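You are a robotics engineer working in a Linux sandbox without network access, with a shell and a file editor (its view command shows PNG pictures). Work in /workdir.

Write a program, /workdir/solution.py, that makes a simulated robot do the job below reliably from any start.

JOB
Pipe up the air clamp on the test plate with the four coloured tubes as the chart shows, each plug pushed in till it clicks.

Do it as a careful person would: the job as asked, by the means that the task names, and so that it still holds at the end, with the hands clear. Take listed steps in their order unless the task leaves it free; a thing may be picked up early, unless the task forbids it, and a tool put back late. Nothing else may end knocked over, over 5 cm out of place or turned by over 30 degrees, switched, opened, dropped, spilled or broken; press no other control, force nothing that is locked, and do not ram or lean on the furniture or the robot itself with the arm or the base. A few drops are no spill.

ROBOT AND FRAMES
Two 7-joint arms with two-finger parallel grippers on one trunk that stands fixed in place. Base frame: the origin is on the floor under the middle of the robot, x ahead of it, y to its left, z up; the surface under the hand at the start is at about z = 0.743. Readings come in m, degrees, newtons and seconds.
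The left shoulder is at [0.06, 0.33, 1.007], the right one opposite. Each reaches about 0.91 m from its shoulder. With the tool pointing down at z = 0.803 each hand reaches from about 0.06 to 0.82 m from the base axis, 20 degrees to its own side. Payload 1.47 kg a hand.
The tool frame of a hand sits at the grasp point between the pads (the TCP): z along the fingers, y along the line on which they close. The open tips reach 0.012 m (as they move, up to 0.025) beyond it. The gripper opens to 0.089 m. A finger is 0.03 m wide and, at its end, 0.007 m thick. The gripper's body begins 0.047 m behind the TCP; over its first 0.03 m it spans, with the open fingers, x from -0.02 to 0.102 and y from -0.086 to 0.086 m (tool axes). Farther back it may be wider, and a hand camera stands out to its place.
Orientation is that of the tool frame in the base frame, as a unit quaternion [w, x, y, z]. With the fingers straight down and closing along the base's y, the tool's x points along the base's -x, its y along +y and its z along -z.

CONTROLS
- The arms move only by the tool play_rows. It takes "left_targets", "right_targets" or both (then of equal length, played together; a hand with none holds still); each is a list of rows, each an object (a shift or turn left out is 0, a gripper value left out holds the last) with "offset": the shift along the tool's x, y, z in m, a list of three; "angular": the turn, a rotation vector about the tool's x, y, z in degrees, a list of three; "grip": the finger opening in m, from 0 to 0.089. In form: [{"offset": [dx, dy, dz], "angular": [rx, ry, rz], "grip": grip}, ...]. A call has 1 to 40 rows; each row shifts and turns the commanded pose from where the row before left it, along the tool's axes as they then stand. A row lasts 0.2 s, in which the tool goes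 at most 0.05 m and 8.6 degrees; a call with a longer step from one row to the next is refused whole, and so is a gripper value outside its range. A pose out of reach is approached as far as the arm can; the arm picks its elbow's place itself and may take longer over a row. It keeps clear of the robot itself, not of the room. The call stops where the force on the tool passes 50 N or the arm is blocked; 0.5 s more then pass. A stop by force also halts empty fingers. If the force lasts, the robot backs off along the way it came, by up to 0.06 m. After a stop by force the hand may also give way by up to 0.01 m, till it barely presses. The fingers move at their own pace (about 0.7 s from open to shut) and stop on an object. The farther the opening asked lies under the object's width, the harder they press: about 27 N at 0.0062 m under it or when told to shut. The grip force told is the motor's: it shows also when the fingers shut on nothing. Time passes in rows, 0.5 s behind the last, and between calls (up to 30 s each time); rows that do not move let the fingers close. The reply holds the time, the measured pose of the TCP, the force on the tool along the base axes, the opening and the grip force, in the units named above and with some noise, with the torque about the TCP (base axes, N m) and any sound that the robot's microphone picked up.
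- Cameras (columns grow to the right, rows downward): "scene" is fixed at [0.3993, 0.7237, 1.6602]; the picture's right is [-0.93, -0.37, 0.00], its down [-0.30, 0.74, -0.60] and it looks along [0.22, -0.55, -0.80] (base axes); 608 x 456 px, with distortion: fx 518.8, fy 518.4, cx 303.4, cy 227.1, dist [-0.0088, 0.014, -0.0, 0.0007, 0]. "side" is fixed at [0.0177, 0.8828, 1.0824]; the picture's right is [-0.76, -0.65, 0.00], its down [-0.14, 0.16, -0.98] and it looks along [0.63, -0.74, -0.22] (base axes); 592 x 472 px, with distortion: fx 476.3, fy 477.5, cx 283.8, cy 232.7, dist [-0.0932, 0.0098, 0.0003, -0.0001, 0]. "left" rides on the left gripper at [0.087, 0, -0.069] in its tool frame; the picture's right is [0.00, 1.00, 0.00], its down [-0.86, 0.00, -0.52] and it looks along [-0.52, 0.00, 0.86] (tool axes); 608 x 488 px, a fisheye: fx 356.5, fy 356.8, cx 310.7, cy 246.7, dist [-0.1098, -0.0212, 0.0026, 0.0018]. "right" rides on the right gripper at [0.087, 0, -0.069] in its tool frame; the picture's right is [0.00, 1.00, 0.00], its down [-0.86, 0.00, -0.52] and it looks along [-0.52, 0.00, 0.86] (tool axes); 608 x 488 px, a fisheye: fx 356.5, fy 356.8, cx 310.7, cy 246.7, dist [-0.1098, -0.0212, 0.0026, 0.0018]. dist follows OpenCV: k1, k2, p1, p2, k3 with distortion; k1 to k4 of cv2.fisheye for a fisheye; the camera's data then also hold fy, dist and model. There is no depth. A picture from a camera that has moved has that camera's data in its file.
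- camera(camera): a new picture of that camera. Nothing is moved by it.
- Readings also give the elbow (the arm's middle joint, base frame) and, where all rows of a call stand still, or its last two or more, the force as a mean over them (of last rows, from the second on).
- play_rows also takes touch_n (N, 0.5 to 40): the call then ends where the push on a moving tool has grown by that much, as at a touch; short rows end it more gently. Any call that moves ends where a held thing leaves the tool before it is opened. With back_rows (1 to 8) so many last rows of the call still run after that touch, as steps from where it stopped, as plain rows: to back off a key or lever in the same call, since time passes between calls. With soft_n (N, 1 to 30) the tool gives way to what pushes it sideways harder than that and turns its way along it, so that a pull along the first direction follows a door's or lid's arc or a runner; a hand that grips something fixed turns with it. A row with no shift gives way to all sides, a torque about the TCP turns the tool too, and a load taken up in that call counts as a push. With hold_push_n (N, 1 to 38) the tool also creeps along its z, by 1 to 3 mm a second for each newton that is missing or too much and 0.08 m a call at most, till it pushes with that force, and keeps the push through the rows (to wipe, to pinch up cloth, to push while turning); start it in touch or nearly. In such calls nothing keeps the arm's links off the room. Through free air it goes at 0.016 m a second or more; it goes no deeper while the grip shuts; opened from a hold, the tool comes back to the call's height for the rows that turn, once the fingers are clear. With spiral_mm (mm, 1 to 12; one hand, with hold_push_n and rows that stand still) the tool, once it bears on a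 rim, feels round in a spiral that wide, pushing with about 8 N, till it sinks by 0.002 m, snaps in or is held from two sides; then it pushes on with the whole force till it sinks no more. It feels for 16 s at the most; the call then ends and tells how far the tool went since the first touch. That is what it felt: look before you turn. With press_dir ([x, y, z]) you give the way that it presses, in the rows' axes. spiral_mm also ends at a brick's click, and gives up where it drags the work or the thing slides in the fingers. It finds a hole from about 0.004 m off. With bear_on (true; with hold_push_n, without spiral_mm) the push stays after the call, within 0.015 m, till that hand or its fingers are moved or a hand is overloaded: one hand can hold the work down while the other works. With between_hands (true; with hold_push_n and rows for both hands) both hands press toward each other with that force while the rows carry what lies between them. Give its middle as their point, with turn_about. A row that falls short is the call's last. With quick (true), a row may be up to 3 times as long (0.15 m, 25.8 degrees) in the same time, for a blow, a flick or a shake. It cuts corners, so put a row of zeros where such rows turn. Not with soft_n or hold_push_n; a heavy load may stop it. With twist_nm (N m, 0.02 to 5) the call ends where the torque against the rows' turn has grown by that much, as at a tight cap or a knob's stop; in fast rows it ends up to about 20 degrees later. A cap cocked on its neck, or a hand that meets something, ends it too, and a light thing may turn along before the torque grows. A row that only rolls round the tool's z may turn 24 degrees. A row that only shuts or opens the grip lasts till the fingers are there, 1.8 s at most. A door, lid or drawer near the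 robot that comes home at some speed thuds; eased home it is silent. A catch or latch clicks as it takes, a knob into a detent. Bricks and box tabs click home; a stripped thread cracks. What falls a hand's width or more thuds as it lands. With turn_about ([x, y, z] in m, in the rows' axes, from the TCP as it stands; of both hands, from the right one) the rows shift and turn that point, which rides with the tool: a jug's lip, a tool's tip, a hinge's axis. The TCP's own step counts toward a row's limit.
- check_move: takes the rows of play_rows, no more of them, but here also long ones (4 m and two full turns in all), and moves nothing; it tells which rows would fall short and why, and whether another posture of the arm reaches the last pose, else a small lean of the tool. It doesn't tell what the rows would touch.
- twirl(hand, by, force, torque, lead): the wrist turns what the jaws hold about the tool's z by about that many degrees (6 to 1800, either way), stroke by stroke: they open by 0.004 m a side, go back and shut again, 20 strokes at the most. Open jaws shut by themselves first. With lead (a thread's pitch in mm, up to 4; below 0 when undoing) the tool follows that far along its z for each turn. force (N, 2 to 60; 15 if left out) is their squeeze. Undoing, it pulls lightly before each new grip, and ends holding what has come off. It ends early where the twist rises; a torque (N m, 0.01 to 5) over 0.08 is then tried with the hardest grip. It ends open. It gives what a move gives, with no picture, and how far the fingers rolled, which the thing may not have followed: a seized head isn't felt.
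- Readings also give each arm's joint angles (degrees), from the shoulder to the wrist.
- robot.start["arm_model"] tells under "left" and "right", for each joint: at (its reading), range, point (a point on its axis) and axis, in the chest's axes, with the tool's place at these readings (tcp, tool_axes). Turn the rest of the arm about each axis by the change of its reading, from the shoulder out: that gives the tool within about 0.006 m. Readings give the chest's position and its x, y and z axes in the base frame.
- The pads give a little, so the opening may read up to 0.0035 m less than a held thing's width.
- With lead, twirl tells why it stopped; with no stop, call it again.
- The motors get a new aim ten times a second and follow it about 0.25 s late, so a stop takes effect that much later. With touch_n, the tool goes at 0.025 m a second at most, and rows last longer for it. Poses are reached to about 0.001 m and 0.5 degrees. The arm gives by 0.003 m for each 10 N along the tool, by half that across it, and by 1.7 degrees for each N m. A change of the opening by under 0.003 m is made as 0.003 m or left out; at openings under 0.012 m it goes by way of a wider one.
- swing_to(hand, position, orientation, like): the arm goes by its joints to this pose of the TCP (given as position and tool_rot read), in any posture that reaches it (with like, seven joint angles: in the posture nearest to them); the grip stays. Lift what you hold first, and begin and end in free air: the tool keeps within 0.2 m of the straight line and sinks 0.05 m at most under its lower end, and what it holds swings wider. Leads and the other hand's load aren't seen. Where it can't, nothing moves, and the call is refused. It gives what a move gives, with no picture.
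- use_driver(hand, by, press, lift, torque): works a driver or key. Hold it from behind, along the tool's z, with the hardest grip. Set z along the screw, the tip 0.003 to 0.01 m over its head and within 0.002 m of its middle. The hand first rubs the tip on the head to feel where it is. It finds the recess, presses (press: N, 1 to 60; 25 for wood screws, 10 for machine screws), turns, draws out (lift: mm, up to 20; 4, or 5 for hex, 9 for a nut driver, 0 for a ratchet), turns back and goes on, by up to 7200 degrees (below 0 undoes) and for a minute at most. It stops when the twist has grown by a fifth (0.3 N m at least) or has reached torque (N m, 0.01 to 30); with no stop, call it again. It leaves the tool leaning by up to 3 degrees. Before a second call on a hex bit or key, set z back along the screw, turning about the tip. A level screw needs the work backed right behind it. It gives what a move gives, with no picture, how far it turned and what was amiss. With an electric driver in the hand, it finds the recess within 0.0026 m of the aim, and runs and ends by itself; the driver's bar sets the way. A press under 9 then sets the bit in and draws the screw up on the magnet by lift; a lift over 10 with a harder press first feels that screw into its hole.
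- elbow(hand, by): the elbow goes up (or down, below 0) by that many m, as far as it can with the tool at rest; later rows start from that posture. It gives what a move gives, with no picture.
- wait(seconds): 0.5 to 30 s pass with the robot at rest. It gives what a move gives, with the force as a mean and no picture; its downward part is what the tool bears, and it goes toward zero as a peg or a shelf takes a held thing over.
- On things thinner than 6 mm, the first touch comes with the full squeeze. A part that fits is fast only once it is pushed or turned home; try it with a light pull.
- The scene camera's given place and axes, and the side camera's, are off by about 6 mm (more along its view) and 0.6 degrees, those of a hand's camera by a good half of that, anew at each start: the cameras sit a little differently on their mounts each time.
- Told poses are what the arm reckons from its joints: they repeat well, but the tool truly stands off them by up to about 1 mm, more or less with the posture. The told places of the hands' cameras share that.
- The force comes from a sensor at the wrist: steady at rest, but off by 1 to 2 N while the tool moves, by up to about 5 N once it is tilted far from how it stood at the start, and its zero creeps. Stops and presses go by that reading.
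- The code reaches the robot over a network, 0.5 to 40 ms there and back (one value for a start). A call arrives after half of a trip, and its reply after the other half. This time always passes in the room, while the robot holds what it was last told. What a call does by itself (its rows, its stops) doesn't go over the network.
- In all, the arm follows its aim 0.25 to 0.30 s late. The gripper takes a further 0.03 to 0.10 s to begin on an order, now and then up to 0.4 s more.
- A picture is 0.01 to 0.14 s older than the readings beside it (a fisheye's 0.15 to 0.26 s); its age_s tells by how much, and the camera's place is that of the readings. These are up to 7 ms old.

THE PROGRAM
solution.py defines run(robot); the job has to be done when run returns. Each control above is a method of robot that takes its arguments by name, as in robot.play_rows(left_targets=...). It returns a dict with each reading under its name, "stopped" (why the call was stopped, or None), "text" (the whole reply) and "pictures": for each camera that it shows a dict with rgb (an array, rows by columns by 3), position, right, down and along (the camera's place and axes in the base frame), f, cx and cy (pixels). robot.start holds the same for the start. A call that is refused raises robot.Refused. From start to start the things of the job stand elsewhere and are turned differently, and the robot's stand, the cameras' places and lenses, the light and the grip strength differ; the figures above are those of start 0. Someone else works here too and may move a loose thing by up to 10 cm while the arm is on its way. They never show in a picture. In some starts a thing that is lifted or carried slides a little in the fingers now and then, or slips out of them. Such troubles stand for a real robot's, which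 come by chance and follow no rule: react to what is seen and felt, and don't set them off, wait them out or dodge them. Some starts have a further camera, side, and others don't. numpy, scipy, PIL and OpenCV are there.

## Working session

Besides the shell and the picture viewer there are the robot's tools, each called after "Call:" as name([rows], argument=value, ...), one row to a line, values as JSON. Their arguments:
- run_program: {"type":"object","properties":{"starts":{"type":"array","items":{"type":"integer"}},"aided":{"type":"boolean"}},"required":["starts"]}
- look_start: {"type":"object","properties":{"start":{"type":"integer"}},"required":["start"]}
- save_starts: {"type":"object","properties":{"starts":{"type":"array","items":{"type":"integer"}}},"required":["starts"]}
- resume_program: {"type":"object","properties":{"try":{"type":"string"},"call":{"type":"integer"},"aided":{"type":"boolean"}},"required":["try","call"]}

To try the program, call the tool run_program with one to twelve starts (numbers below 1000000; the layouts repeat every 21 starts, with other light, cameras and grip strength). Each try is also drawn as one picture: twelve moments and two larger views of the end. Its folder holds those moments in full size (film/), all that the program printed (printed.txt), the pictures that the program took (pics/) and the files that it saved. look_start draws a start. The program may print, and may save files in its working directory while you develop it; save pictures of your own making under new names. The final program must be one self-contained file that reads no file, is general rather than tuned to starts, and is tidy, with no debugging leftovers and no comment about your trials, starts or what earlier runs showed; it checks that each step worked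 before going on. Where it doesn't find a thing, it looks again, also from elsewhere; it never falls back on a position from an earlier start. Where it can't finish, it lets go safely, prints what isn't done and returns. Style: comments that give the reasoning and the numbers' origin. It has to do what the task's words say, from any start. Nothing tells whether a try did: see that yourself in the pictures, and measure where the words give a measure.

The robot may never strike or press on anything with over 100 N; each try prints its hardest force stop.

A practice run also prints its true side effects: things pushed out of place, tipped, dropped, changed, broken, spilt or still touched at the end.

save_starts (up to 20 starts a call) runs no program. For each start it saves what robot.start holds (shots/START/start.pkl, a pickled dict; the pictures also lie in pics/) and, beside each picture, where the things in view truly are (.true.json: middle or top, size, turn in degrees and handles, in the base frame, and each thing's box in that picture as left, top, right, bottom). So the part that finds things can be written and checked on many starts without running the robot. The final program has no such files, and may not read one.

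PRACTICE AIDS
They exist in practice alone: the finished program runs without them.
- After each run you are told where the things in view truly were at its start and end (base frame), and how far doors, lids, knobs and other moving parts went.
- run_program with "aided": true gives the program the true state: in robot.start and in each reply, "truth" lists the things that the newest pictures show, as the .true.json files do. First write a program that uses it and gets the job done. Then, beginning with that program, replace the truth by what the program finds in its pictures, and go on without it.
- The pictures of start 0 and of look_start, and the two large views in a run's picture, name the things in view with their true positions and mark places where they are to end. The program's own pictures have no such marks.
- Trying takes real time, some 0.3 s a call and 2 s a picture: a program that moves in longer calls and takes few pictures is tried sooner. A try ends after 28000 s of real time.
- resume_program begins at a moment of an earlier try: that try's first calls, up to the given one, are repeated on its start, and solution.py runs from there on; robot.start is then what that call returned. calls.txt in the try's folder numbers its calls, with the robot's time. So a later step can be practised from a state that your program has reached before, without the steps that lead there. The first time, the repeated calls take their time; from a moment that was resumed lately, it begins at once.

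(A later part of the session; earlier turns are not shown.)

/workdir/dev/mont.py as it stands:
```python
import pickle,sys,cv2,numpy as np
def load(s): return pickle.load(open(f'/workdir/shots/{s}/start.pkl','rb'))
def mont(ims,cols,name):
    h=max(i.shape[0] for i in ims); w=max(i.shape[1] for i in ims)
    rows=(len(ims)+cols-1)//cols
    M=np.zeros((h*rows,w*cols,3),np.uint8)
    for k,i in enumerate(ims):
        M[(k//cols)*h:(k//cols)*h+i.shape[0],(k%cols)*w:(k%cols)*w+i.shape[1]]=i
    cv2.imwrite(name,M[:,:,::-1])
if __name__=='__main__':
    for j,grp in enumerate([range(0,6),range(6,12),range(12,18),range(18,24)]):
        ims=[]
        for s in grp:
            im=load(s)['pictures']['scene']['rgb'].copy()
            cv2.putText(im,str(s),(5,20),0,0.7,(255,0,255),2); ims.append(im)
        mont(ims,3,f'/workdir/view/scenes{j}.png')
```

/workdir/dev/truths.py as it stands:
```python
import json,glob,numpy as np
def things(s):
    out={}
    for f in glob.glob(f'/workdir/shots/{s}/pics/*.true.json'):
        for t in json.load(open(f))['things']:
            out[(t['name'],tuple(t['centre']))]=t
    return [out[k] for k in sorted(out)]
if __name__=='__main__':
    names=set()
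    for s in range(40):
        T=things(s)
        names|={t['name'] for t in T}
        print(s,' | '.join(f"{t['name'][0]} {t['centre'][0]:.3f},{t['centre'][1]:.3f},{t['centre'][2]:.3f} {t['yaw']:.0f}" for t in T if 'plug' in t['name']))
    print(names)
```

View /workdir/view/z.png

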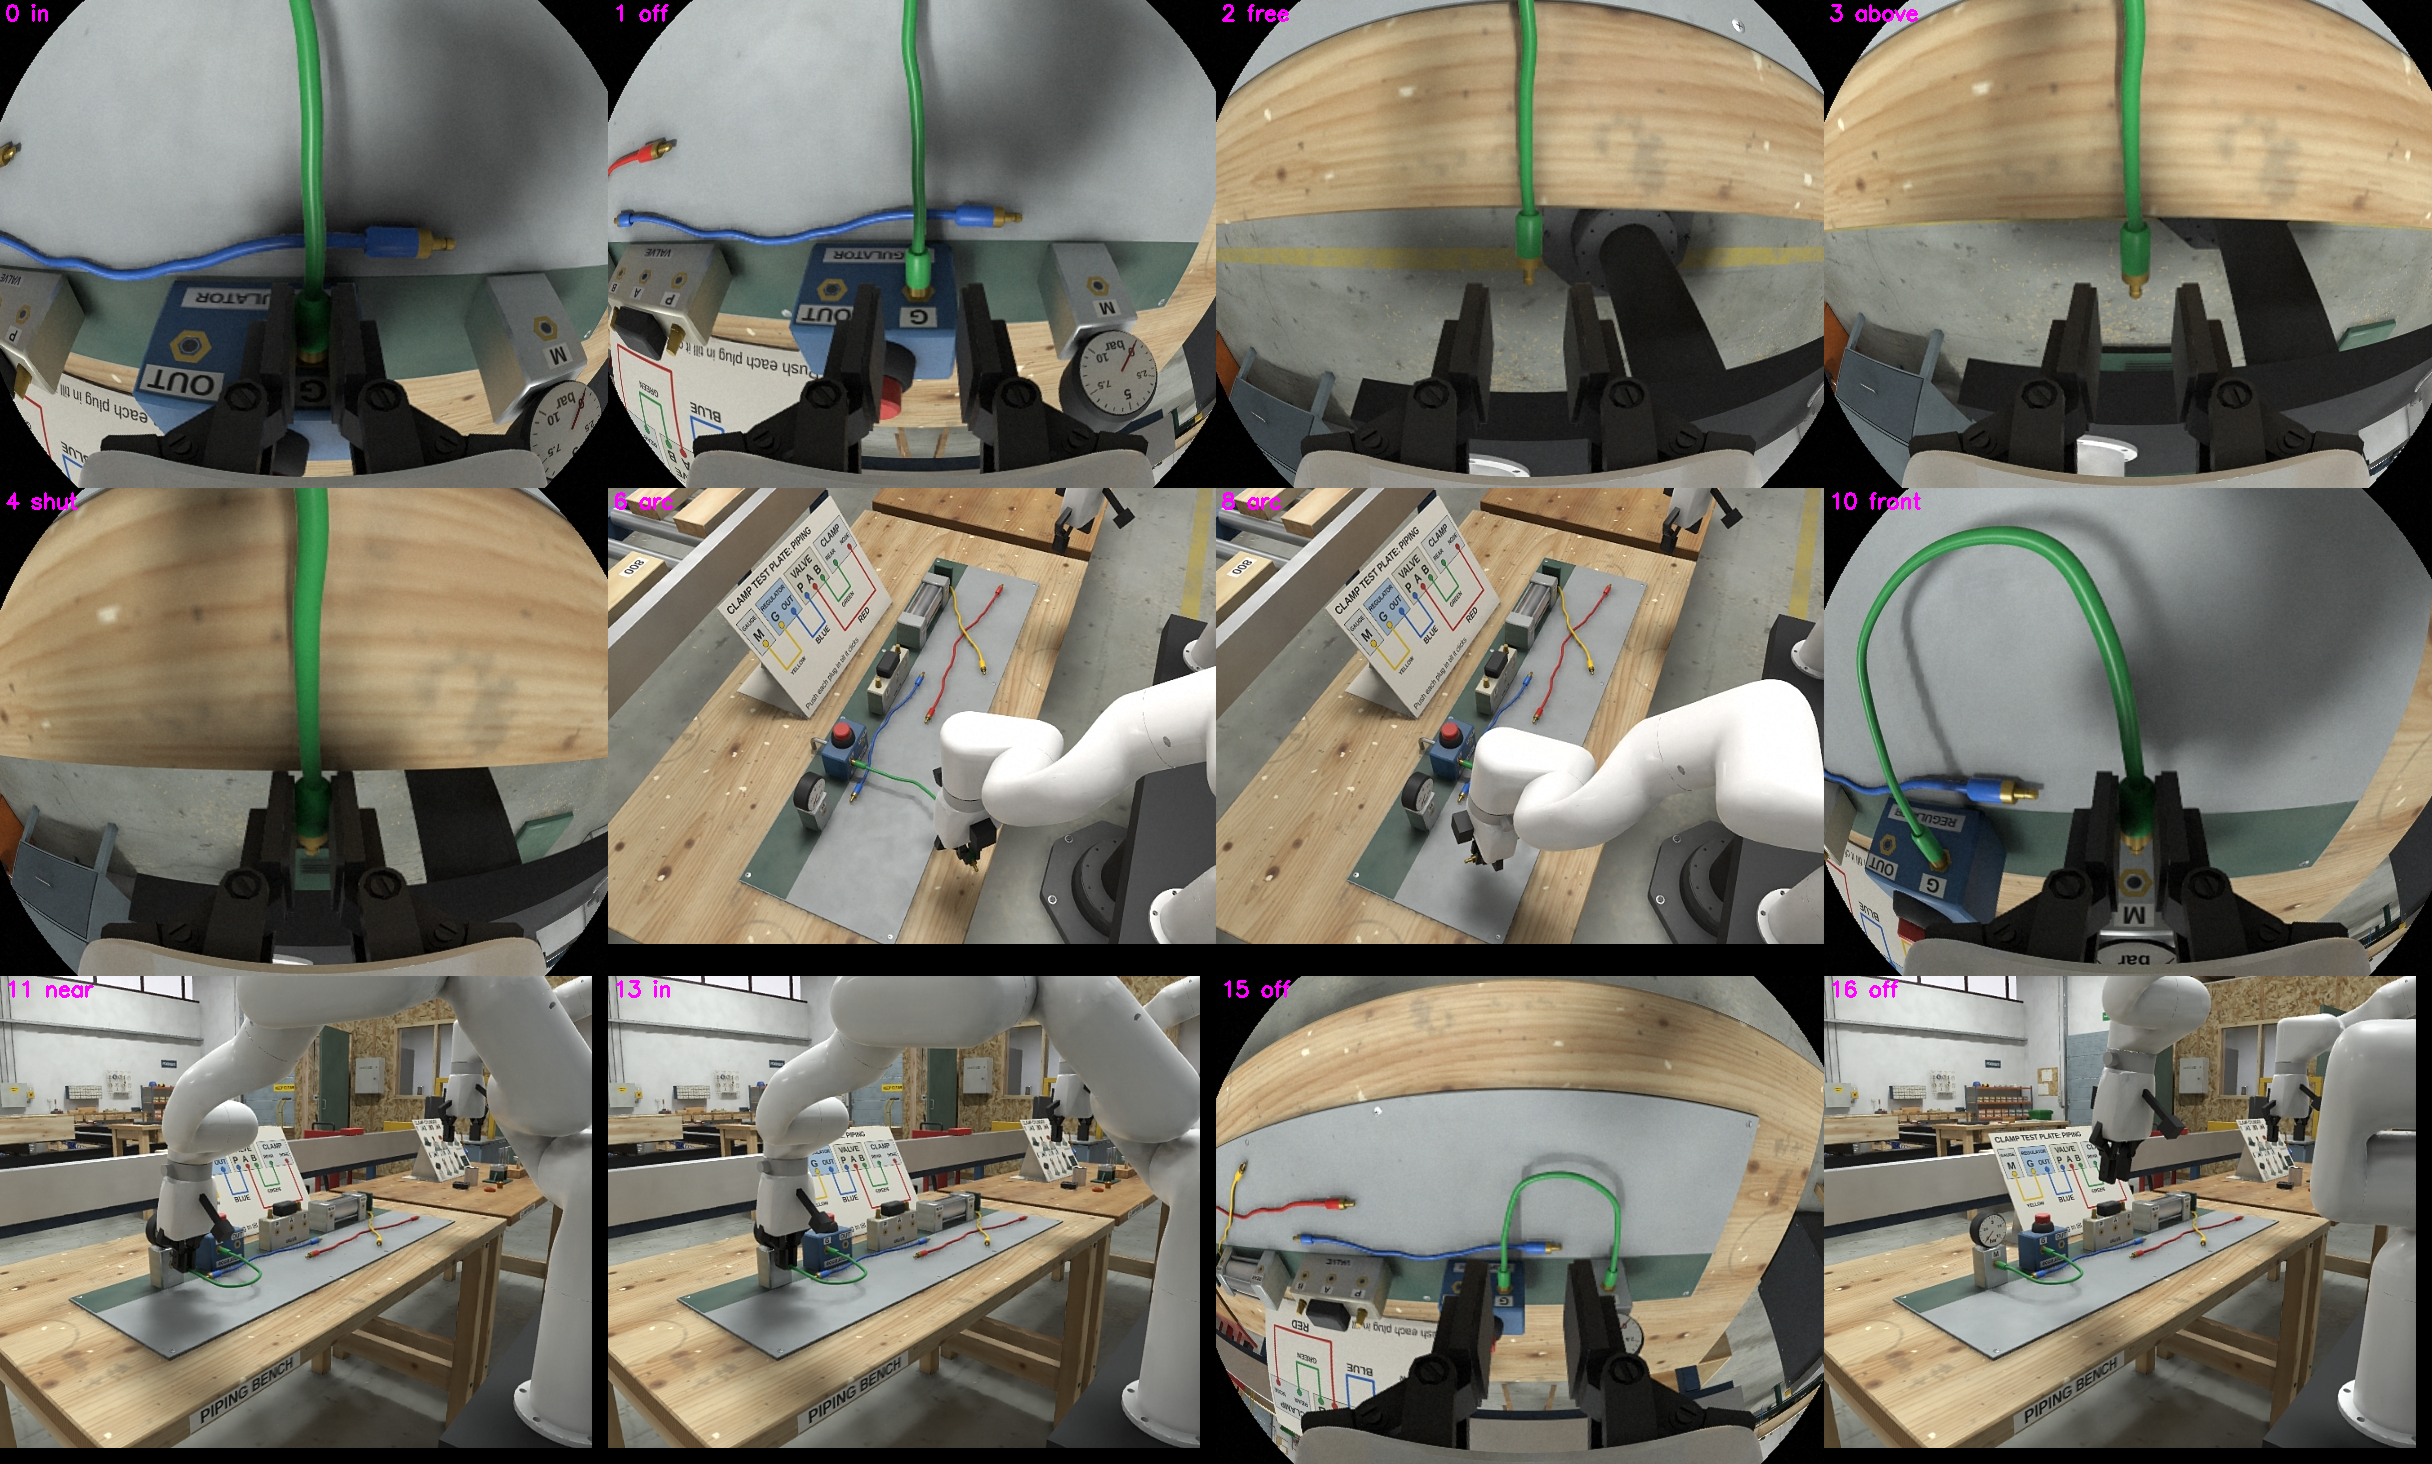

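```bash
cd /workdir; ls view; cat dev/t5.py | head -50; python3 dev/truths.py | head -21; python3 - <<'E'
import pickle
s=pickle.load(open('/workdir/shots/0/start.pkl','rb'))
for k,v in s.items():
    if k not in('pictures',): print(k, str(v)[:1800])
E
```

```text
scenes0.png
scenes1.png
scenes2.png
scenes3.png
z.png
z2.png
import sys; sys.path.insert(0,'/workdir/dev')
from base import *; from mont import *
L=pickle.load(open('/workdir/runs/003_start0/log.pkl','rb')); L5=pickle.load(open('/workdir/runs/005_start0/log.pkl','rb'))
a=np.radians(-0.44); U=np.array([np.cos(a),np.sin(a),0]); V=np.array([-np.sin(a),np.cos(a),0]); O=np.array([0.715,0.0493,0.7455])
D={'left':np.array([1.1446,2.5334,8.5819,17.6659,-8.4199,4.3155])/1000,'right':np.array([-0.897,-0.3677,-1.0797,9.4962,-3.1891,-7.3038])/1000}
def cam(e):
    C=Cam(e['pic'])
    if e['cam'] in D:
        d=D[e['cam']]; C.p=C.p+C.R@d[:3]; C.R=C.R@Rot.from_rotvec(d[3:]).as_matrix()
    return C
def face(e,v0,v1,u=0,res=0.0005):
    C=cam(e); v=np.arange(v1,v0,-res); z=np.arange(0.17,-0.01,-res); Vv,Z=np.meshgrid(v,z)
    uv=C.proj(O+u*U+Vv[...,None]*V+Z[...,None]*[0,0,1]).astype(np.float32); im=cv2.remap(C.rgb,uv[...,0],uv[...,1],cv2.INTER_CUBIC)
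    for vv in np.arange(np.ceil(v0/0.02)*0.02,v1,0.02):
        x=int(round((v1-vv)/res))
        for zz in np.arange(0,0.17,0.02): cv2.circle(im,(x,int(round((0.17-zz)/res))),1,(255,0,255),-1)
        cv2.putText(im,f"{vv*100:.0f}",(x-10,355),0,0.4,(255,0,255),1)
    return im
mont([np.hstack([face(L[0],0.13,0.42),face(L[6],-0.1,0.25)]),np.hstack([face(L[15],-0.2,0.1),face(L[9],-0.42,-0.1)])],1,'/workdir/view/z.png')
def top(e,v0,v1,u0,u1,z,res=0.0005):
    C=cam(e); v=np.arange(v1,v0,-res); u=np.arange(u1,u0,-res); Vv,Uu=np.meshgrid(v,u)
    uv=C.proj(O+Uu[...,None]*U+Vv[...,None]*V+[0,0,z]).astype(np.float32); im=cv2.remap(C.rgb,uv[...,0],uv[...,1],cv2.INTER_CUBIC)
    st=0.02 if res<0.001 else 0.05
    for vv in np.arange(np.ceil(v0/st)*st,v1,st):
        x=int(round((v1-vv)/res))
        for uu in np.arange(np.ceil(u0/st)*st,u1,st):
            y=int(round((u1-uu)/res)); cv2.circle(im,(x,y),1,(255,0,255),-1); cv2.putText(im,f"{uu*100:.0f}",(0,y),0,0.4,(255,0,255),1)
        cv2.putText(im,f"{vv*100:.0f}",(x-10,im.shape[0]-4),0,0.4,(255,0,255),1)
    return im
d=load(0); d14=load(14)
sc=dict(cam='scene',pic=d['pictures']['scene'])
mont([top(sc,-0.7,0.7,-0.4,0.4,0,0.001),np.hstack([top(L5[8],-0.12,0.08,-0.04,0.12,0.072),top(L5[9],-0.42,-0.12,-0.04,0.12,0.07),top(L5[10],-0.52,-0.32,-0.04,0.12,0.0)])],1,'/workdir/view/z2.png')
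0 b 0.677,-0.005,0.752 178 | b 0.685,0.318,0.752 -1 | g 0.639,0.493,0.752 2 | g 0.645,0.179,0.752 -180 | r 0.597,-0.376,0.752 5 | r 0.620,0.087,0.752 0 | y 0.553,-0.091,0.752 27
1 b 0.510,0.378,0.752 24 | b 0.626,0.078,0.752 -161 | g 0.521,0.083,0.752 171 | g 0.619,0.384,0.752 -27 | r 0.564,0.014,0.752 12 | r 0.643,-0.443,0.752 -175 | y 0.487,-0.379,0.752 177 | y 0.499,-0.065,0.752 -1
2 b 0.542,-0.120,0.752 179 | b 0.547,0.204,0.752 0 | g 0.573,-0.056,0.752 -177 | g 0.575,0.260,0.752 -3 | r 0.613,0.120,0.753 7 | r 0.618,-0.344,0.753 174 | y 0.484,-0.391,0.752 179 | y 0.486,-0.077,0.752 1
3 b 0.584,0.339,0.752 4 | b 0.599,0.016,0.752 -180 | g 0.560,0.124,0.753 160 | g 0.658,0.418,0.752 -14 | r 0.473,0.027,0.752 19 | r 0.583,-0.422,0.752 -171 | y 0.496,-0.274,0.752 177 | y 0.531,0.039,0.752 -9
4 b 0.476,0.123,0.747 104 | b 0.802,0.123,0.753 -95 | g 0.519,0.432,0.752 12 | g 0.598,0.127,0.752 -163 | r 0.538,-0.425,0.752 168 | r 0.599,0.035,0.752 -6 | y 0.638,-0.334,0.752 179 | y 0.638,-0.020,0.752 1
5 b 0.637,0.194,0.753 -51 | b 0.853,0.436,0.747 136 | g 0.633,0.217,0.752 -11 | g 0.697,0.523,0.753 167 | r 0.597,-0.354,0.752 173 | r 0.611,0.109,0.752 0 | y 0.565,-0.304,0.752 174 | y 0.592,0.008,0.752 -4
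6 b 0.512,0.106,0.752 -17 | b 0.621,0.412,0.753 -158 | g 0.560,0.466,0.752 7 | g 0.599,0.156,0.752 -174 | r 0.610,0.087,0.752 2 | r 0.636,-0.377,0.752 172 | y 0.496,-0.273,0.752 161 | y 0.573,0.028,0.752 -9
7 b 0.526,0.006,0.753 151 | b 0.634,0.311,0.752 -19 | g 0.505,0.347,0.752 -168 | g 0.565,0.039,0.753 -16 | r 0.573,-0.353,0.752 169 | r 0.625,0.107,0.752 -5 | y 0.498,-0.400,0.752 173 | y 0.533,-0.089,0.752 -5
8 b 0.515,0.458,0.752 4 | b 0.534,0.135,0.752 -178 | g 0.612,0.132,0.752 177 | g 0.624,0.445,0.752 -2 | r 0.511,-0.386,0.752 172 | r 0.577,0.072,0.752 -2 | y 0.490,-0.044,0.752 18 | y 0.616,-0.334,0.752 -150
9 b 0.579,-0.205,0.752 176 | b 0.595,0.118,0.752 -2 | g 0.574,0.307,0.752 10 | g 0.625,-0.003,0.752 -172 | r 0.639,-0.117,0.752 2 | r 0.640,-0.581,0.752 176 | y 0.655,-0.510,0.752 178 | y 0.661,-0.196,0.752 0
10 b 0.272,0.191,0.734 -91 | b 0.584,0.277,0.753 111 | g 0.546,0.255,0.752 13 | g 0.599,-0.052,0.752 -174 | r 0.492,0.140,0.752 3 | r 0.515,-0.324,0.752 -178 | y 0.433,-0.446,0.752 171 | y 0.477,-0.136,0.752 -7
11 b 0.553,0.053,0.752 178 | b 0.557,0.376,0.752 0 | g 0.457,-0.022,0.752 171 | g 0.502,0.288,0.752 -8 | r 0.496,-0.006,0.752 3 | r 0.505,-0.469,0.752 176 | y 0.457,-0.131,0.752 3 | y 0.467,-0.444,0.752 -179
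12 b 0.596,-0.100,0.752 173 | b 0.627,0.222,0.752 -5 | g 0.493,-0.047,0.752 165 | g 0.572,0.257,0.752 -14 | r 0.581,-0.386,0.752 -171 | r 0.587,0.079,0.752 -7 | y 0.522,-0.455,0.752 179 | y 0.523,-0.142,0.752 1
13 b 0.510,0.003,0.752 177 | b 0.519,0.326,0.752 -1 | g 0.574,0.379,0.752 10 | g 0.626,0.070,0.752 -171 | r 0.588,0.002,0.752 9 | r 0.643,-0.458,0.752 -178 | y 0.497,-0.075,0.752 19 | y 0.595,-0.373,0.752 -163
14 b 0.554,0.058,0.752 175 | b 0.577,0.381,0.752 -3 | g 0.622,0.142,0.752 163 | g 0.709,0.443,0.752 -15 | r 0.590,0.044,0.752 20 | r 0.674,-0.409,0.752 86 | y 0.588,-0.318,0.753 169 | y 0.656,-0.010,0.752 -15
15 b 0.525,0.152,0.752 3 | b 0.539,-0.171,0.752 -179 | g 0.570,-0.027,0.752 175 | g 0.594,0.285,0.752 -4 | r 0.634,-0.156,0.752 -3 | r 0.649,-0.622,0.752 -178 | y 0.488,-0.226,0.752 8 | y 0.527,-0.537,0.752 -174
16 b 0.537,0.272,0.752 20 | b 0.643,-0.034,0.752 -161 | g 0.660,0.365,0.752 10 | g 0.700,0.055,0.752 -175 | r 0.515,0.027,0.752 17 | r 0.540,-0.432,0.752 21 | y 0.430,-0.015,0.746 28 | y 0.587,-0.287,0.753 -113
17 b 0.575,-0.009,0.752 168 | b 0.645,0.308,0.752 -13 | g 0.539,0.391,0.752 51 | g 0.792,0.207,0.752 -123 | r 0.639,0.025,0.753 21 | r 0.698,-0.434,0.752 -175 | y 0.626,-0.361,0.752 -6 | y 0.653,-0.049,0.759 -165
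18 b 0.563,0.395,0.752 3 | b 0.576,0.071,0.752 -179 | g 0.608,0.446,0.752 6 | g 0.635,0.133,0.752 -176 | r 0.656,-0.338,0.752 172 | r 0.682,0.125,0.752 -1 | y 0.553,-0.280,0.752 162 | y 0.647,0.019,0.752 -16
19 b 0.529,0.309,0.752 4 | b 0.545,-0.014,0.752 -178 | g 0.592,0.022,0.752 174 | g 0.618,0.334,0.752 -4 | r 0.564,-0.485,0.752 165 | r 0.648,-0.029,0.752 -9 | y 0.549,-0.348,0.752 173 | y 0.583,-0.036,0.752 -5
20 b 0.554,0.157,0.752 29 | b 0.687,-0.135,0.752 -159 | g 0.605,-0.036,0.752 167 | g 0.605,0.269,0.752 11 | r 0.571,-0.083,0.752 9 | r 0.619,-0.545,0.752 176 | y 0.569,-0.193,0.753 -117 | y 0.672,-0.485,0.752 13
stopped None
text t: 0.0
left_position: [0.3918, 0.2465, 1.0684]
left_tool_rot: [0.0, 0.0, 1.0, 0.0]
left_wrist_force: [0.0, 0.0, 0.0]
left_ft_torque: [0.0, 0.0, 0.0]
left_width: 0.0888
left_grasp_force: 0.0
left_joint angles: [35.2, -28.0, -16.3, 125.5, -7.6, 81.6, -158.1]
left_elbow: [-0.0071, 0.396, 1.2889]
right_position: [0.4437, -0.1309, 0.9916]
right_tool_rot: [0.0, 0.0, 1.0, 0.0]
right_wrist_force: [0.0, 0.0, 0.0]
right_ft_torque: [0.0, 0.0, 0.0]
right_width: 0.0888
right_grasp_force: 0.0
right_joint angles: [47.0, -8.4, -18.6, 121.5, -2.9, 66.5, -150.2]
right_elbow: [0.077, -0.3371, 1.304]
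chest position: [-0.0002, -0.0001, 1.0071]
chest axes: [[1.0, 0.0, 0.0], [0.0, 1.0, 0.0], [0.0, 0.0, 1.0]]
t 0.0
left_position [0.3918, 0.2465, 1.0684]
left_tool_rot [0.0, 0.0, 1.0, 0.0]
left_wrist_force [0.0, 0.0, 0.0]
left_ft_torque [0.0, 0.0, 0.0]
left_width 0.0888
left_grasp_force 0.0
left_joint angles [35.2, -28.0, -16.3, 125.5, -7.6, 81.6, -158.1]
left_elbow [-0.0071, 0.396, 1.2889]
right_position [0.4437, -0.1309, 0.9916]
right_tool_rot [0.0, 0.0, 1.0, 0.0]
right_wrist_force [0.0, 0.0, 0.0]
right_ft_torque [0.0, 0.0, 0.0]
right_width 0.0888
right_grasp_force 0.0
right_joint angles [47.0, -8.4, -18.6, 121.5, -2.9, 66.5, -150.2]
right_elbow [0.077, -0.3371, 1.304]
chest position [-0.0002, -0.0001, 1.0071]
chest axes [[1.0, 0.0, 0.0], [0.0, 1.0, 0.0], [0.0, 0.0, 1.0]]
arm_model {'left': {'at': [35.19, -27.98, -16.29, 125.5, -7.63, 81.57, -158.13], 'range': [[-175.0, 175.0], [-116.0, 118.0], [-175.0, 175.0], [-3.0, 181.0], [-175.0, 175.0], [-95.0, 178.0], [-175.0, 175.0]], 'point': [[0.06, 0.33, 0.0], [0.06, 0.33, 0.0], [-0.0523, 0.4092, 0.2588], [-0.0075, 0.3956, 0.2824], [0.3213, 0.2749, 0.3083], [0.3213, 0.2749, 0.3083], [0.3918, 0.2466, 0.2113]], 'axis': [[0.0, 0.0, -1.0], [0.5763, 0.8172, 0.0], [0.3834, -0.2704, -0.8831], [0.3507, 0.9272, -0.1316], [-0.9182, 0.3681, 0.1463], [0.3721, 0.9282, -0.0003], [-0.0002, 0.0004, 1.0]], 'slides': [False, False, False, False, False, False, False], 'tcp': [0.3919, 0.2465, 0.0615], 'tool_axes': [[-1.0, -0.0004, -0.0002], [-0.0004, 1.0, -0.0004], [0.0002, -0.0004, -1.0]]}, 'right': {'at': [47.03, -8.41, -18.57, 121.5, -2.92, 66.49, -150.23], 'range': [[-175.0, 175.0], [-116.0, 118.0], [-175.0, 175.0], [-3.0, 181.0], [-175.0, 175.0], [-95.0, 178.0], [-175.0, 175.0]], 'point': [[0.06, -0.33, 0.0], [0.06, -0.33, 0.0], [0.0308, -0.3613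, 0.2899], [0.0766, -0.3367, 0.2971], [0.3779, -0.1687, 0.2315], [0.3779, -0.1687, 0.2315], [0.4438, -0.1309, 0.1345]], 'axis': [[0.0, 0.0, 1.0], [-0.7317, 0.6816, 0.0], [-0.0997, -0.107, 0.9893], [-0.4788, 0.8767, 0.0466], [0.7958, 0.4558, -0.3988], [-0.4971, 0.8677, -0.0001], [0.0001, 0.0, -1.0]], 'slides': [False, False, False, False, False, False, False], 'tcp': [0.4438, -0.1309, -0.0153], 'tool_axes': [[-1.0, -0.0007, -0.0001], [-0.0007, 1.0, 0.0], [0.0001, 0.0, -1.0]]}}
```

View /workdir/view/scenes0.png

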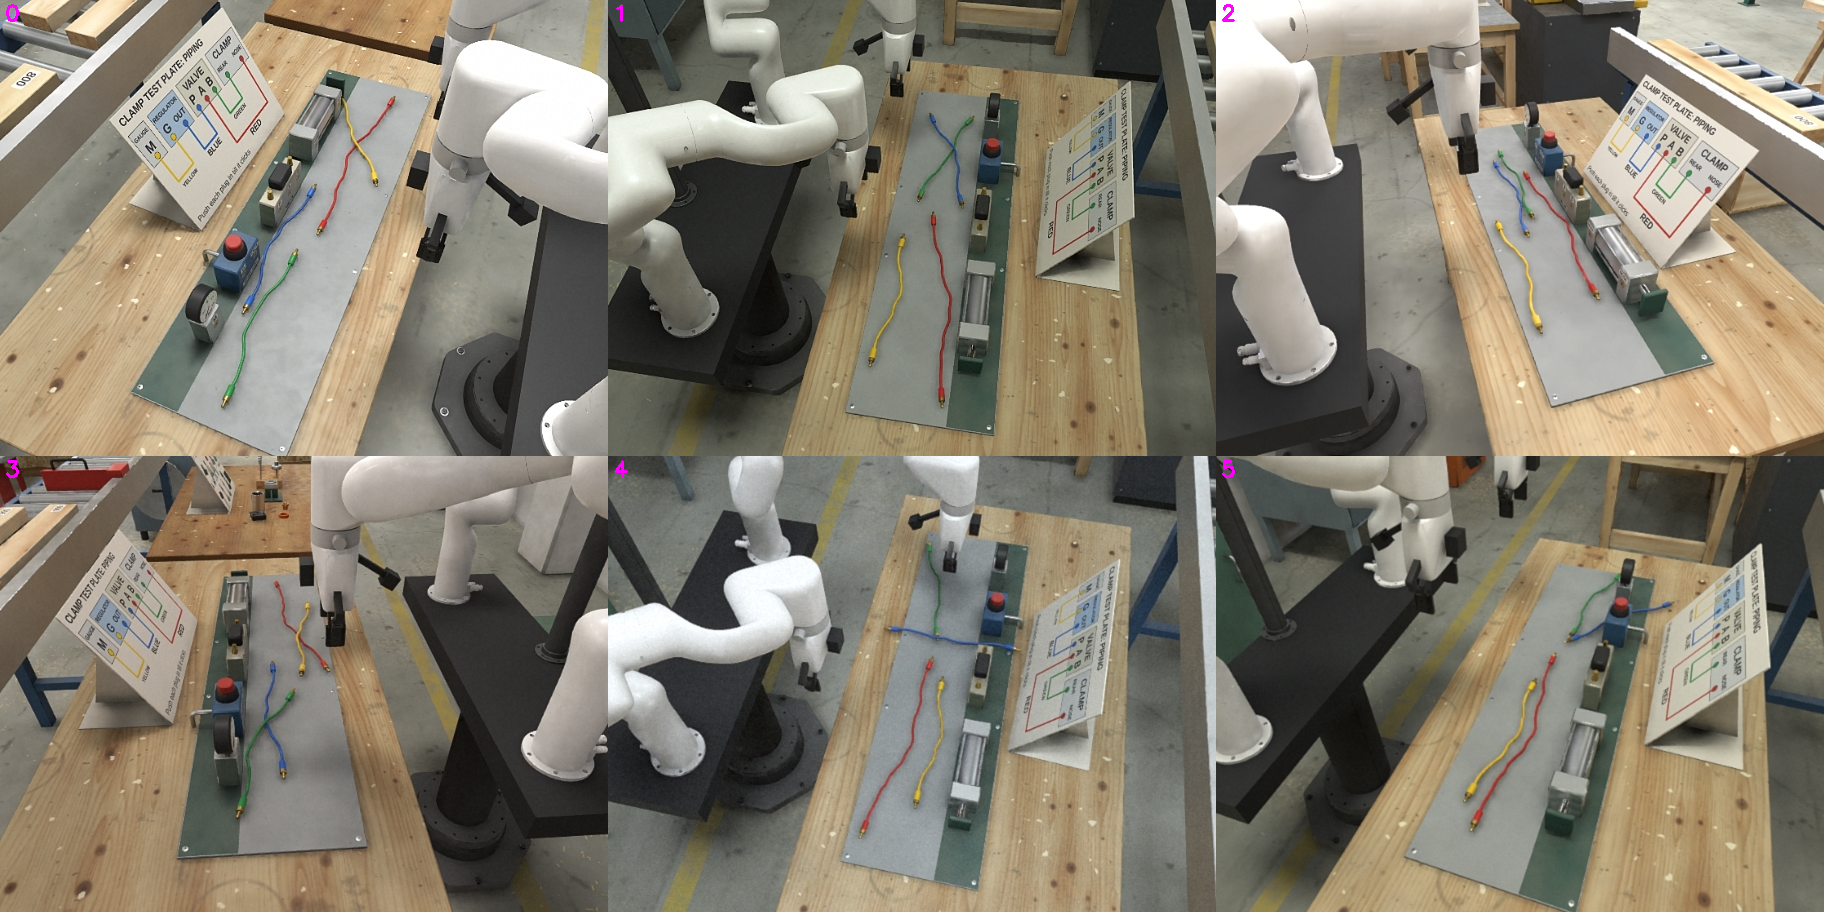

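```bash
cd /workdir; ls runs/009_start0 runs/009_start0/pics | head -60; cat runs/009_start0/pics/$(ls runs/009_start0/pics | grep json | sed -n 2p); echo; tail -5 runs/009_start0/calls.txt | cut -c1-400; python3 - <<'E'
import pickle
for i in range(21):
    s=pickle.load(open(f'/workdir/shots/{i}/start.pkl','rb'))
    print(i,s['left_position'],s['left_tool_rot'],s['left_joint angles'],s['right_position'],s['right_tool_rot'],s['right_joint angles'],list(s['pictures']), s['pictures']['left']['rgb'].shape, round(s['pictures']['left']['f']))
print(s['pictures']['left'].keys())
E
grep -h -i "check" -r runs/*/printed.txt | head -20
```

```text
runs/009_start0:
calls.txt
film
film.png
log.pkl
pics
printed.txt
solution.py

runs/009_start0/pics:
157_left.json
157_left.png
161_left.json
161_left.png
166_left.json
166_left.png
169_left.json
169_left.png
175_left.json
175_left.png
178_scene.json
178_scene.png
181_scene.json
181_scene.png
184_scene.json
184_scene.png
187_scene.json
187_scene.png
190_scene.json
190_scene.png
196_left.json
196_left.png
201_side.json
201_side.png
205_left.json
205_left.png
207_side.json
207_side.png
211_left.json
211_left.png
214_left.json
214_left.png
216_side.json
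216_side.png
{"position": [0.5576, 0.2771, 0.9244], "right": [-0.0028, 1.0, 0.0028], "down": [0.7513, 0.0002, 0.66], "along": [0.66, 0.0038, -0.7513], "f": 356.5, "cx": 310.7, "cy": 246.7, "fy": 356.8, "dist": [-0.1098, -0.0212, 0.0026, 0.0018], "model": "fisheye", "age_s": 0.211}
186 182.8 s play_rows
187 183.8 s wait
188 183.8 s camera
189 184.8 s wait
190 184.9 s camera
0 [0.3918, 0.2465, 1.0684] [0.0, 0.0, 1.0, 0.0] [35.2, -28.0, -16.3, 125.5, -7.6, 81.6, -158.1] [0.4437, -0.1309, 0.9916] [0.0, 0.0, 1.0, 0.0] [47.0, -8.4, -18.6, 121.5, -2.9, 66.5, -150.2] ['scene', 'right', 'left', 'side'] (488, 608, 3) 356
1 [0.4479, 0.2347, 0.9957] [-0.001, 0.001, 1.0, 0.001] [78.9, -28.1, -55.6, 126.1, -24.2, 72.4, -145.6] [0.428, -0.1752, 1.0428] [0.0, 0.0, 1.0, 0.0] [82.1, -25.7, -48.9, 119.7, -19.5, 78.6, -139.8] ['scene', 'right', 'left', 'side'] (488, 608, 3) 356
2 [0.4404, 0.1409, 1.0317] [-0.001, 0.0, 1.0, 0.0] [40.3, -10.6, -12.8, 117.3, -2.4, 73.1, -151.5] [0.3925, -0.2449, 1.0519] [0.001, -0.001, 1.0, 0.0] [74.7, -41.1, -43.3, 126.8, -26.9, 86.0, -138.8] ['scene', 'right', 'left', 'side'] (488, 608, 3) 356
3 [0.4882, 0.2169, 0.9845] [0.0, 0.0, 1.0, 0.0] [96.2, -23.9, -72.3, 119.3, -24.2, 70.1, -145.8] [0.4375, -0.154, 1.0023] [0.001, 0.001, 1.0, 0.001] [83.2, -19.7, -51.7, 122.9, -16.4, 70.3, -141.2] ['scene', 'right', 'left', 'side'] (488, 608, 3) 356
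4 [0.615, 0.2086, 0.9775] [0.0, 0.0, 1.0, 0.0] [-27.3, 26.2, 49.8, 90.5, -20.6, 73.0, -154.4] [0.4142, -0.206, 1.0454] [0.0, 0.0, 1.0, 0.0] [80.1, -33.1, -47.2, 123.0, -23.9, 81.7, -138.4] ['scene', 'right', 'left', 'side'] (488, 608, 3) 356
5 [0.4607, 0.2603, 1.0534] [-0.001, -0.001, 1.0, 0.0] [69.9, -23.8, -49.7, 116.7, -18.2, 79.8, -153.8] [0.449, -0.112, 1.0507] [0.0, 0.0, 1.0, 0.0] [36.2, -6.6, -6.5, 110.4, -0.8, 76.2, -150.1] ['scene', 'right', 'left', 'side'] (488, 608, 3) 356
6 [0.4335, 0.2689, 1.0206] [0.0, 0.0, 1.0, 0.0] [56.3, -26.0, -39.4, 126.9, -16.8, 74.4, -155.5] [0.3828, -0.084, 1.0626] [0.0, 0.001, 1.0, -0.001] [45.5, -14.4, -7.2, 116.1, -1.9, 78.2, -141.0] ['scene', 'right', 'left', 'side'] (488, 608, 3) 356
7 [0.4341, 0.1601, 0.9991] [0.0, 0.0, 1.0, 0.0] [39.3, -12.7, -13.7, 124.6, -3.3, 67.8, -152.8] [0.4825, -0.2504, 0.996] [0.0, 0.0, 1.0, 0.0] [75.5, -17.8, -58.7, 121.0, -16.2, 69.2, -156.0] ['scene', 'right', 'left', 'side'] (488, 608, 3) 356
8 [0.409, 0.2181, 1.0829] [0.0, 0.001, 1.0, 0.001] [60.7, -27.0, -33.0, 118.9, -14.5, 84.6, -148.0] [0.4537, -0.0912, 1.039] [0.0, 0.0, 1.0, 0.0] [25.8, -3.7, 5.3, 109.2, 0.4, 74.5, -149.1] ['scene', 'right', 'left', 'side'] (488, 608, 3) 356
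9 [0.4497, 0.1112, 0.9931] [0.0, -0.001, 1.0, 0.001] [26.8, -5.3, 2.5, 118.5, 0.2, 66.8, -150.8] [0.4562, -0.3115, 1.0197] [0.0, 0.0, 1.0, 0.0] [68.2, -30.0, -53.9, 123.3, -24.5, 76.8, -155.8] ['scene', 'right', 'left', 'side'] (488, 608, 3) 356
10 [0.4454, 0.1239, 1.0301] [0.0, 0.001, 1.0, 0.0] [40.9, -8.2, -11.9, 115.3, -1.8, 72.8, -150.5] [0.43, -0.1703, 1.0314] [0.0, 0.0, 1.0, 0.001] [82.4, -24.7, -49.7, 120.9, -19.0, 76.3, -140.0] ['scene', 'right', 'left', 'side'] (488, 608, 3) 356
11 [0.3776, 0.1065, 1.0636] [0.001, -0.002, 1.0, -0.001] [44.5, -18.0, -7.9, 119.2, -2.5, 78.5, -142.4] [0.4294, -0.1727, 1.0426] [0.0, -0.001, 1.0, -0.001] [82.3, -25.0, -49.1, 119.3, -19.1, 78.4, -140.0] ['scene', 'right', 'left', 'side'] (488, 608, 3) 356
12 [0.4439, 0.1309, 1.0529] [0.001, -0.001, 1.0, 0.0] [58.9, -10.6, -28.7, 112.7, -5.2, 76.6, -148.1] [0.5419, -0.2213, 0.9902] [0.0, 0.0, 1.0, 0.0] [-62.5, 32.9, 91.1, 106.7, -33.9, 76.7, -142.4] ['scene', 'right', 'left', 'side'] (488, 608, 3) 356
13 [0.4471, 0.1201, 0.977] [0.0, 0.0, 1.0, 0.0] [31.6, -5.9, -3.0, 121.8, -0.3, 64.1, -151.2] [0.431, -0.1699, 1.0171] [0.0, 0.0, 1.0, 0.0] [82.5, -24.2, -50.6, 122.8, -19.2, 73.9, -140.0] ['scene', 'right', 'left', 'side'] (488, 608, 3) 356
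14 [0.4219, 0.1902, 1.0713] [0.0, 0.0, 1.0, 0.0] [38.5, -18.4, -14.6, 117.8, -4.6, 80.0, -154.6] [0.4165, -0.2038, 1.0381] [0.0, 0.002, 1.0, 0.0] [80.6, -32.7, -48.1, 123.7, -24.0, 80.3, -138.1] ['scene', 'right', 'left', 'side'] (488, 608, 3) 356
15 [0.3852, 0.0683, 1.0754] [0.0, 0.0, 1.0, 0.0] [40.0, -11.9, -1.0, 111.8, -0.2, 80.1, -141.0] [0.4279, -0.373, 1.008] [0.0, -0.001, 1.0, 0.001] [-56.2, -28.8, 41.4, 130.0, 19.4, 73.4, 155.7] ['scene', 'right', 'left', 'side'] (488, 608, 3) 356
16 [0.4335, 0.1621, 0.9981] [0.0, 0.0, 1.0, 0.0] [39.2, -13.0, -13.8, 125.1, -3.3, 67.6, -153.0] [0.4435, -0.1328, 1.0116] [0.0, 0.0, 1.0, 0.0] [53.7, -9.7, -24.7, 119.1, -4.3, 69.9, -149.2] ['scene', 'right', 'left', 'side'] (488, 608, 3) 356
17 [0.4337, 0.1617, 1.0347] [0.0, 0.0, 1.0, 0.0] [39.7, -13.8, -13.9, 119.8, -3.4, 73.6, -152.8] [0.4209, -0.1933, 1.074] [0.0, 0.0, 1.0, 0.0] [81.4, -29.6, -46.8, 116.8, -21.2, 84.8, -139.3] ['scene', 'right', 'left', 'side'] (488, 608, 3) 356
18 [0.3997, 0.2335, 1.0686] [0.0, 0.0, 1.0, 0.0] [36.1, -25.7, -16.0, 123.9, -7.0, 81.0, -157.3] [0.4341, -0.1603, 1.0009] [0.0, 0.0, 1.0, 0.0] [83.1, -21.4, -51.8, 123.9, -17.7, 70.6, -140.6] ['scene', 'right', 'left', 'side'] (488, 608, 3) 356
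19 [0.3814, 0.0894, 1.0771] [0.0, 0.0, 1.0, 0.0] [42.1, -15.0, -4.5, 114.4, -1.2, 80.5, -142.0] [0.4156, -0.2042, 1.0509] [0.001, 0.0, 1.0, 0.0] [80.2, -32.5, -47.0, 121.9, -23.5, 82.2, -138.5] ['scene', 'right', 'left', 'side'] (488, 608, 3) 356
20 [0.3898, 0.0373, 1.0833] [0.001, 0.001, 1.0, 0.0] [40.4, -7.4, 1.1, 106.0, 0.1, 81.3, -138.6] [0.3854, -0.2565, 1.0833] [0.001, 0.001, 1.0, 0.0] [74.6, -42.8, -41.1, 122.7, -26.6, 91.9, -138.9] ['scene', 'right', 'left', 'side'] (488, 608, 3) 356
dict_keys(['position', 'right', 'down', 'along', 'f', 'cx', 'cy', 'fy', 'dist', 'model', 'age_s', 'rgb'])
```

```bash
cd /workdir; python3 - <<'E'
import sys; sys.path.insert(0,'dev')
from mont import *
ims=[]
for s in (1,4,9,10,16,26):
    for c in('left','right'):
        im=load(s)['pictures'][c]['rgb'].copy(); cv2.putText(im,str(s),(5,20),0,0.7,(255,0,255),2); ims.append(im)
mont(ims,4,'view/z.png')
E
```

```text
(no output)
```

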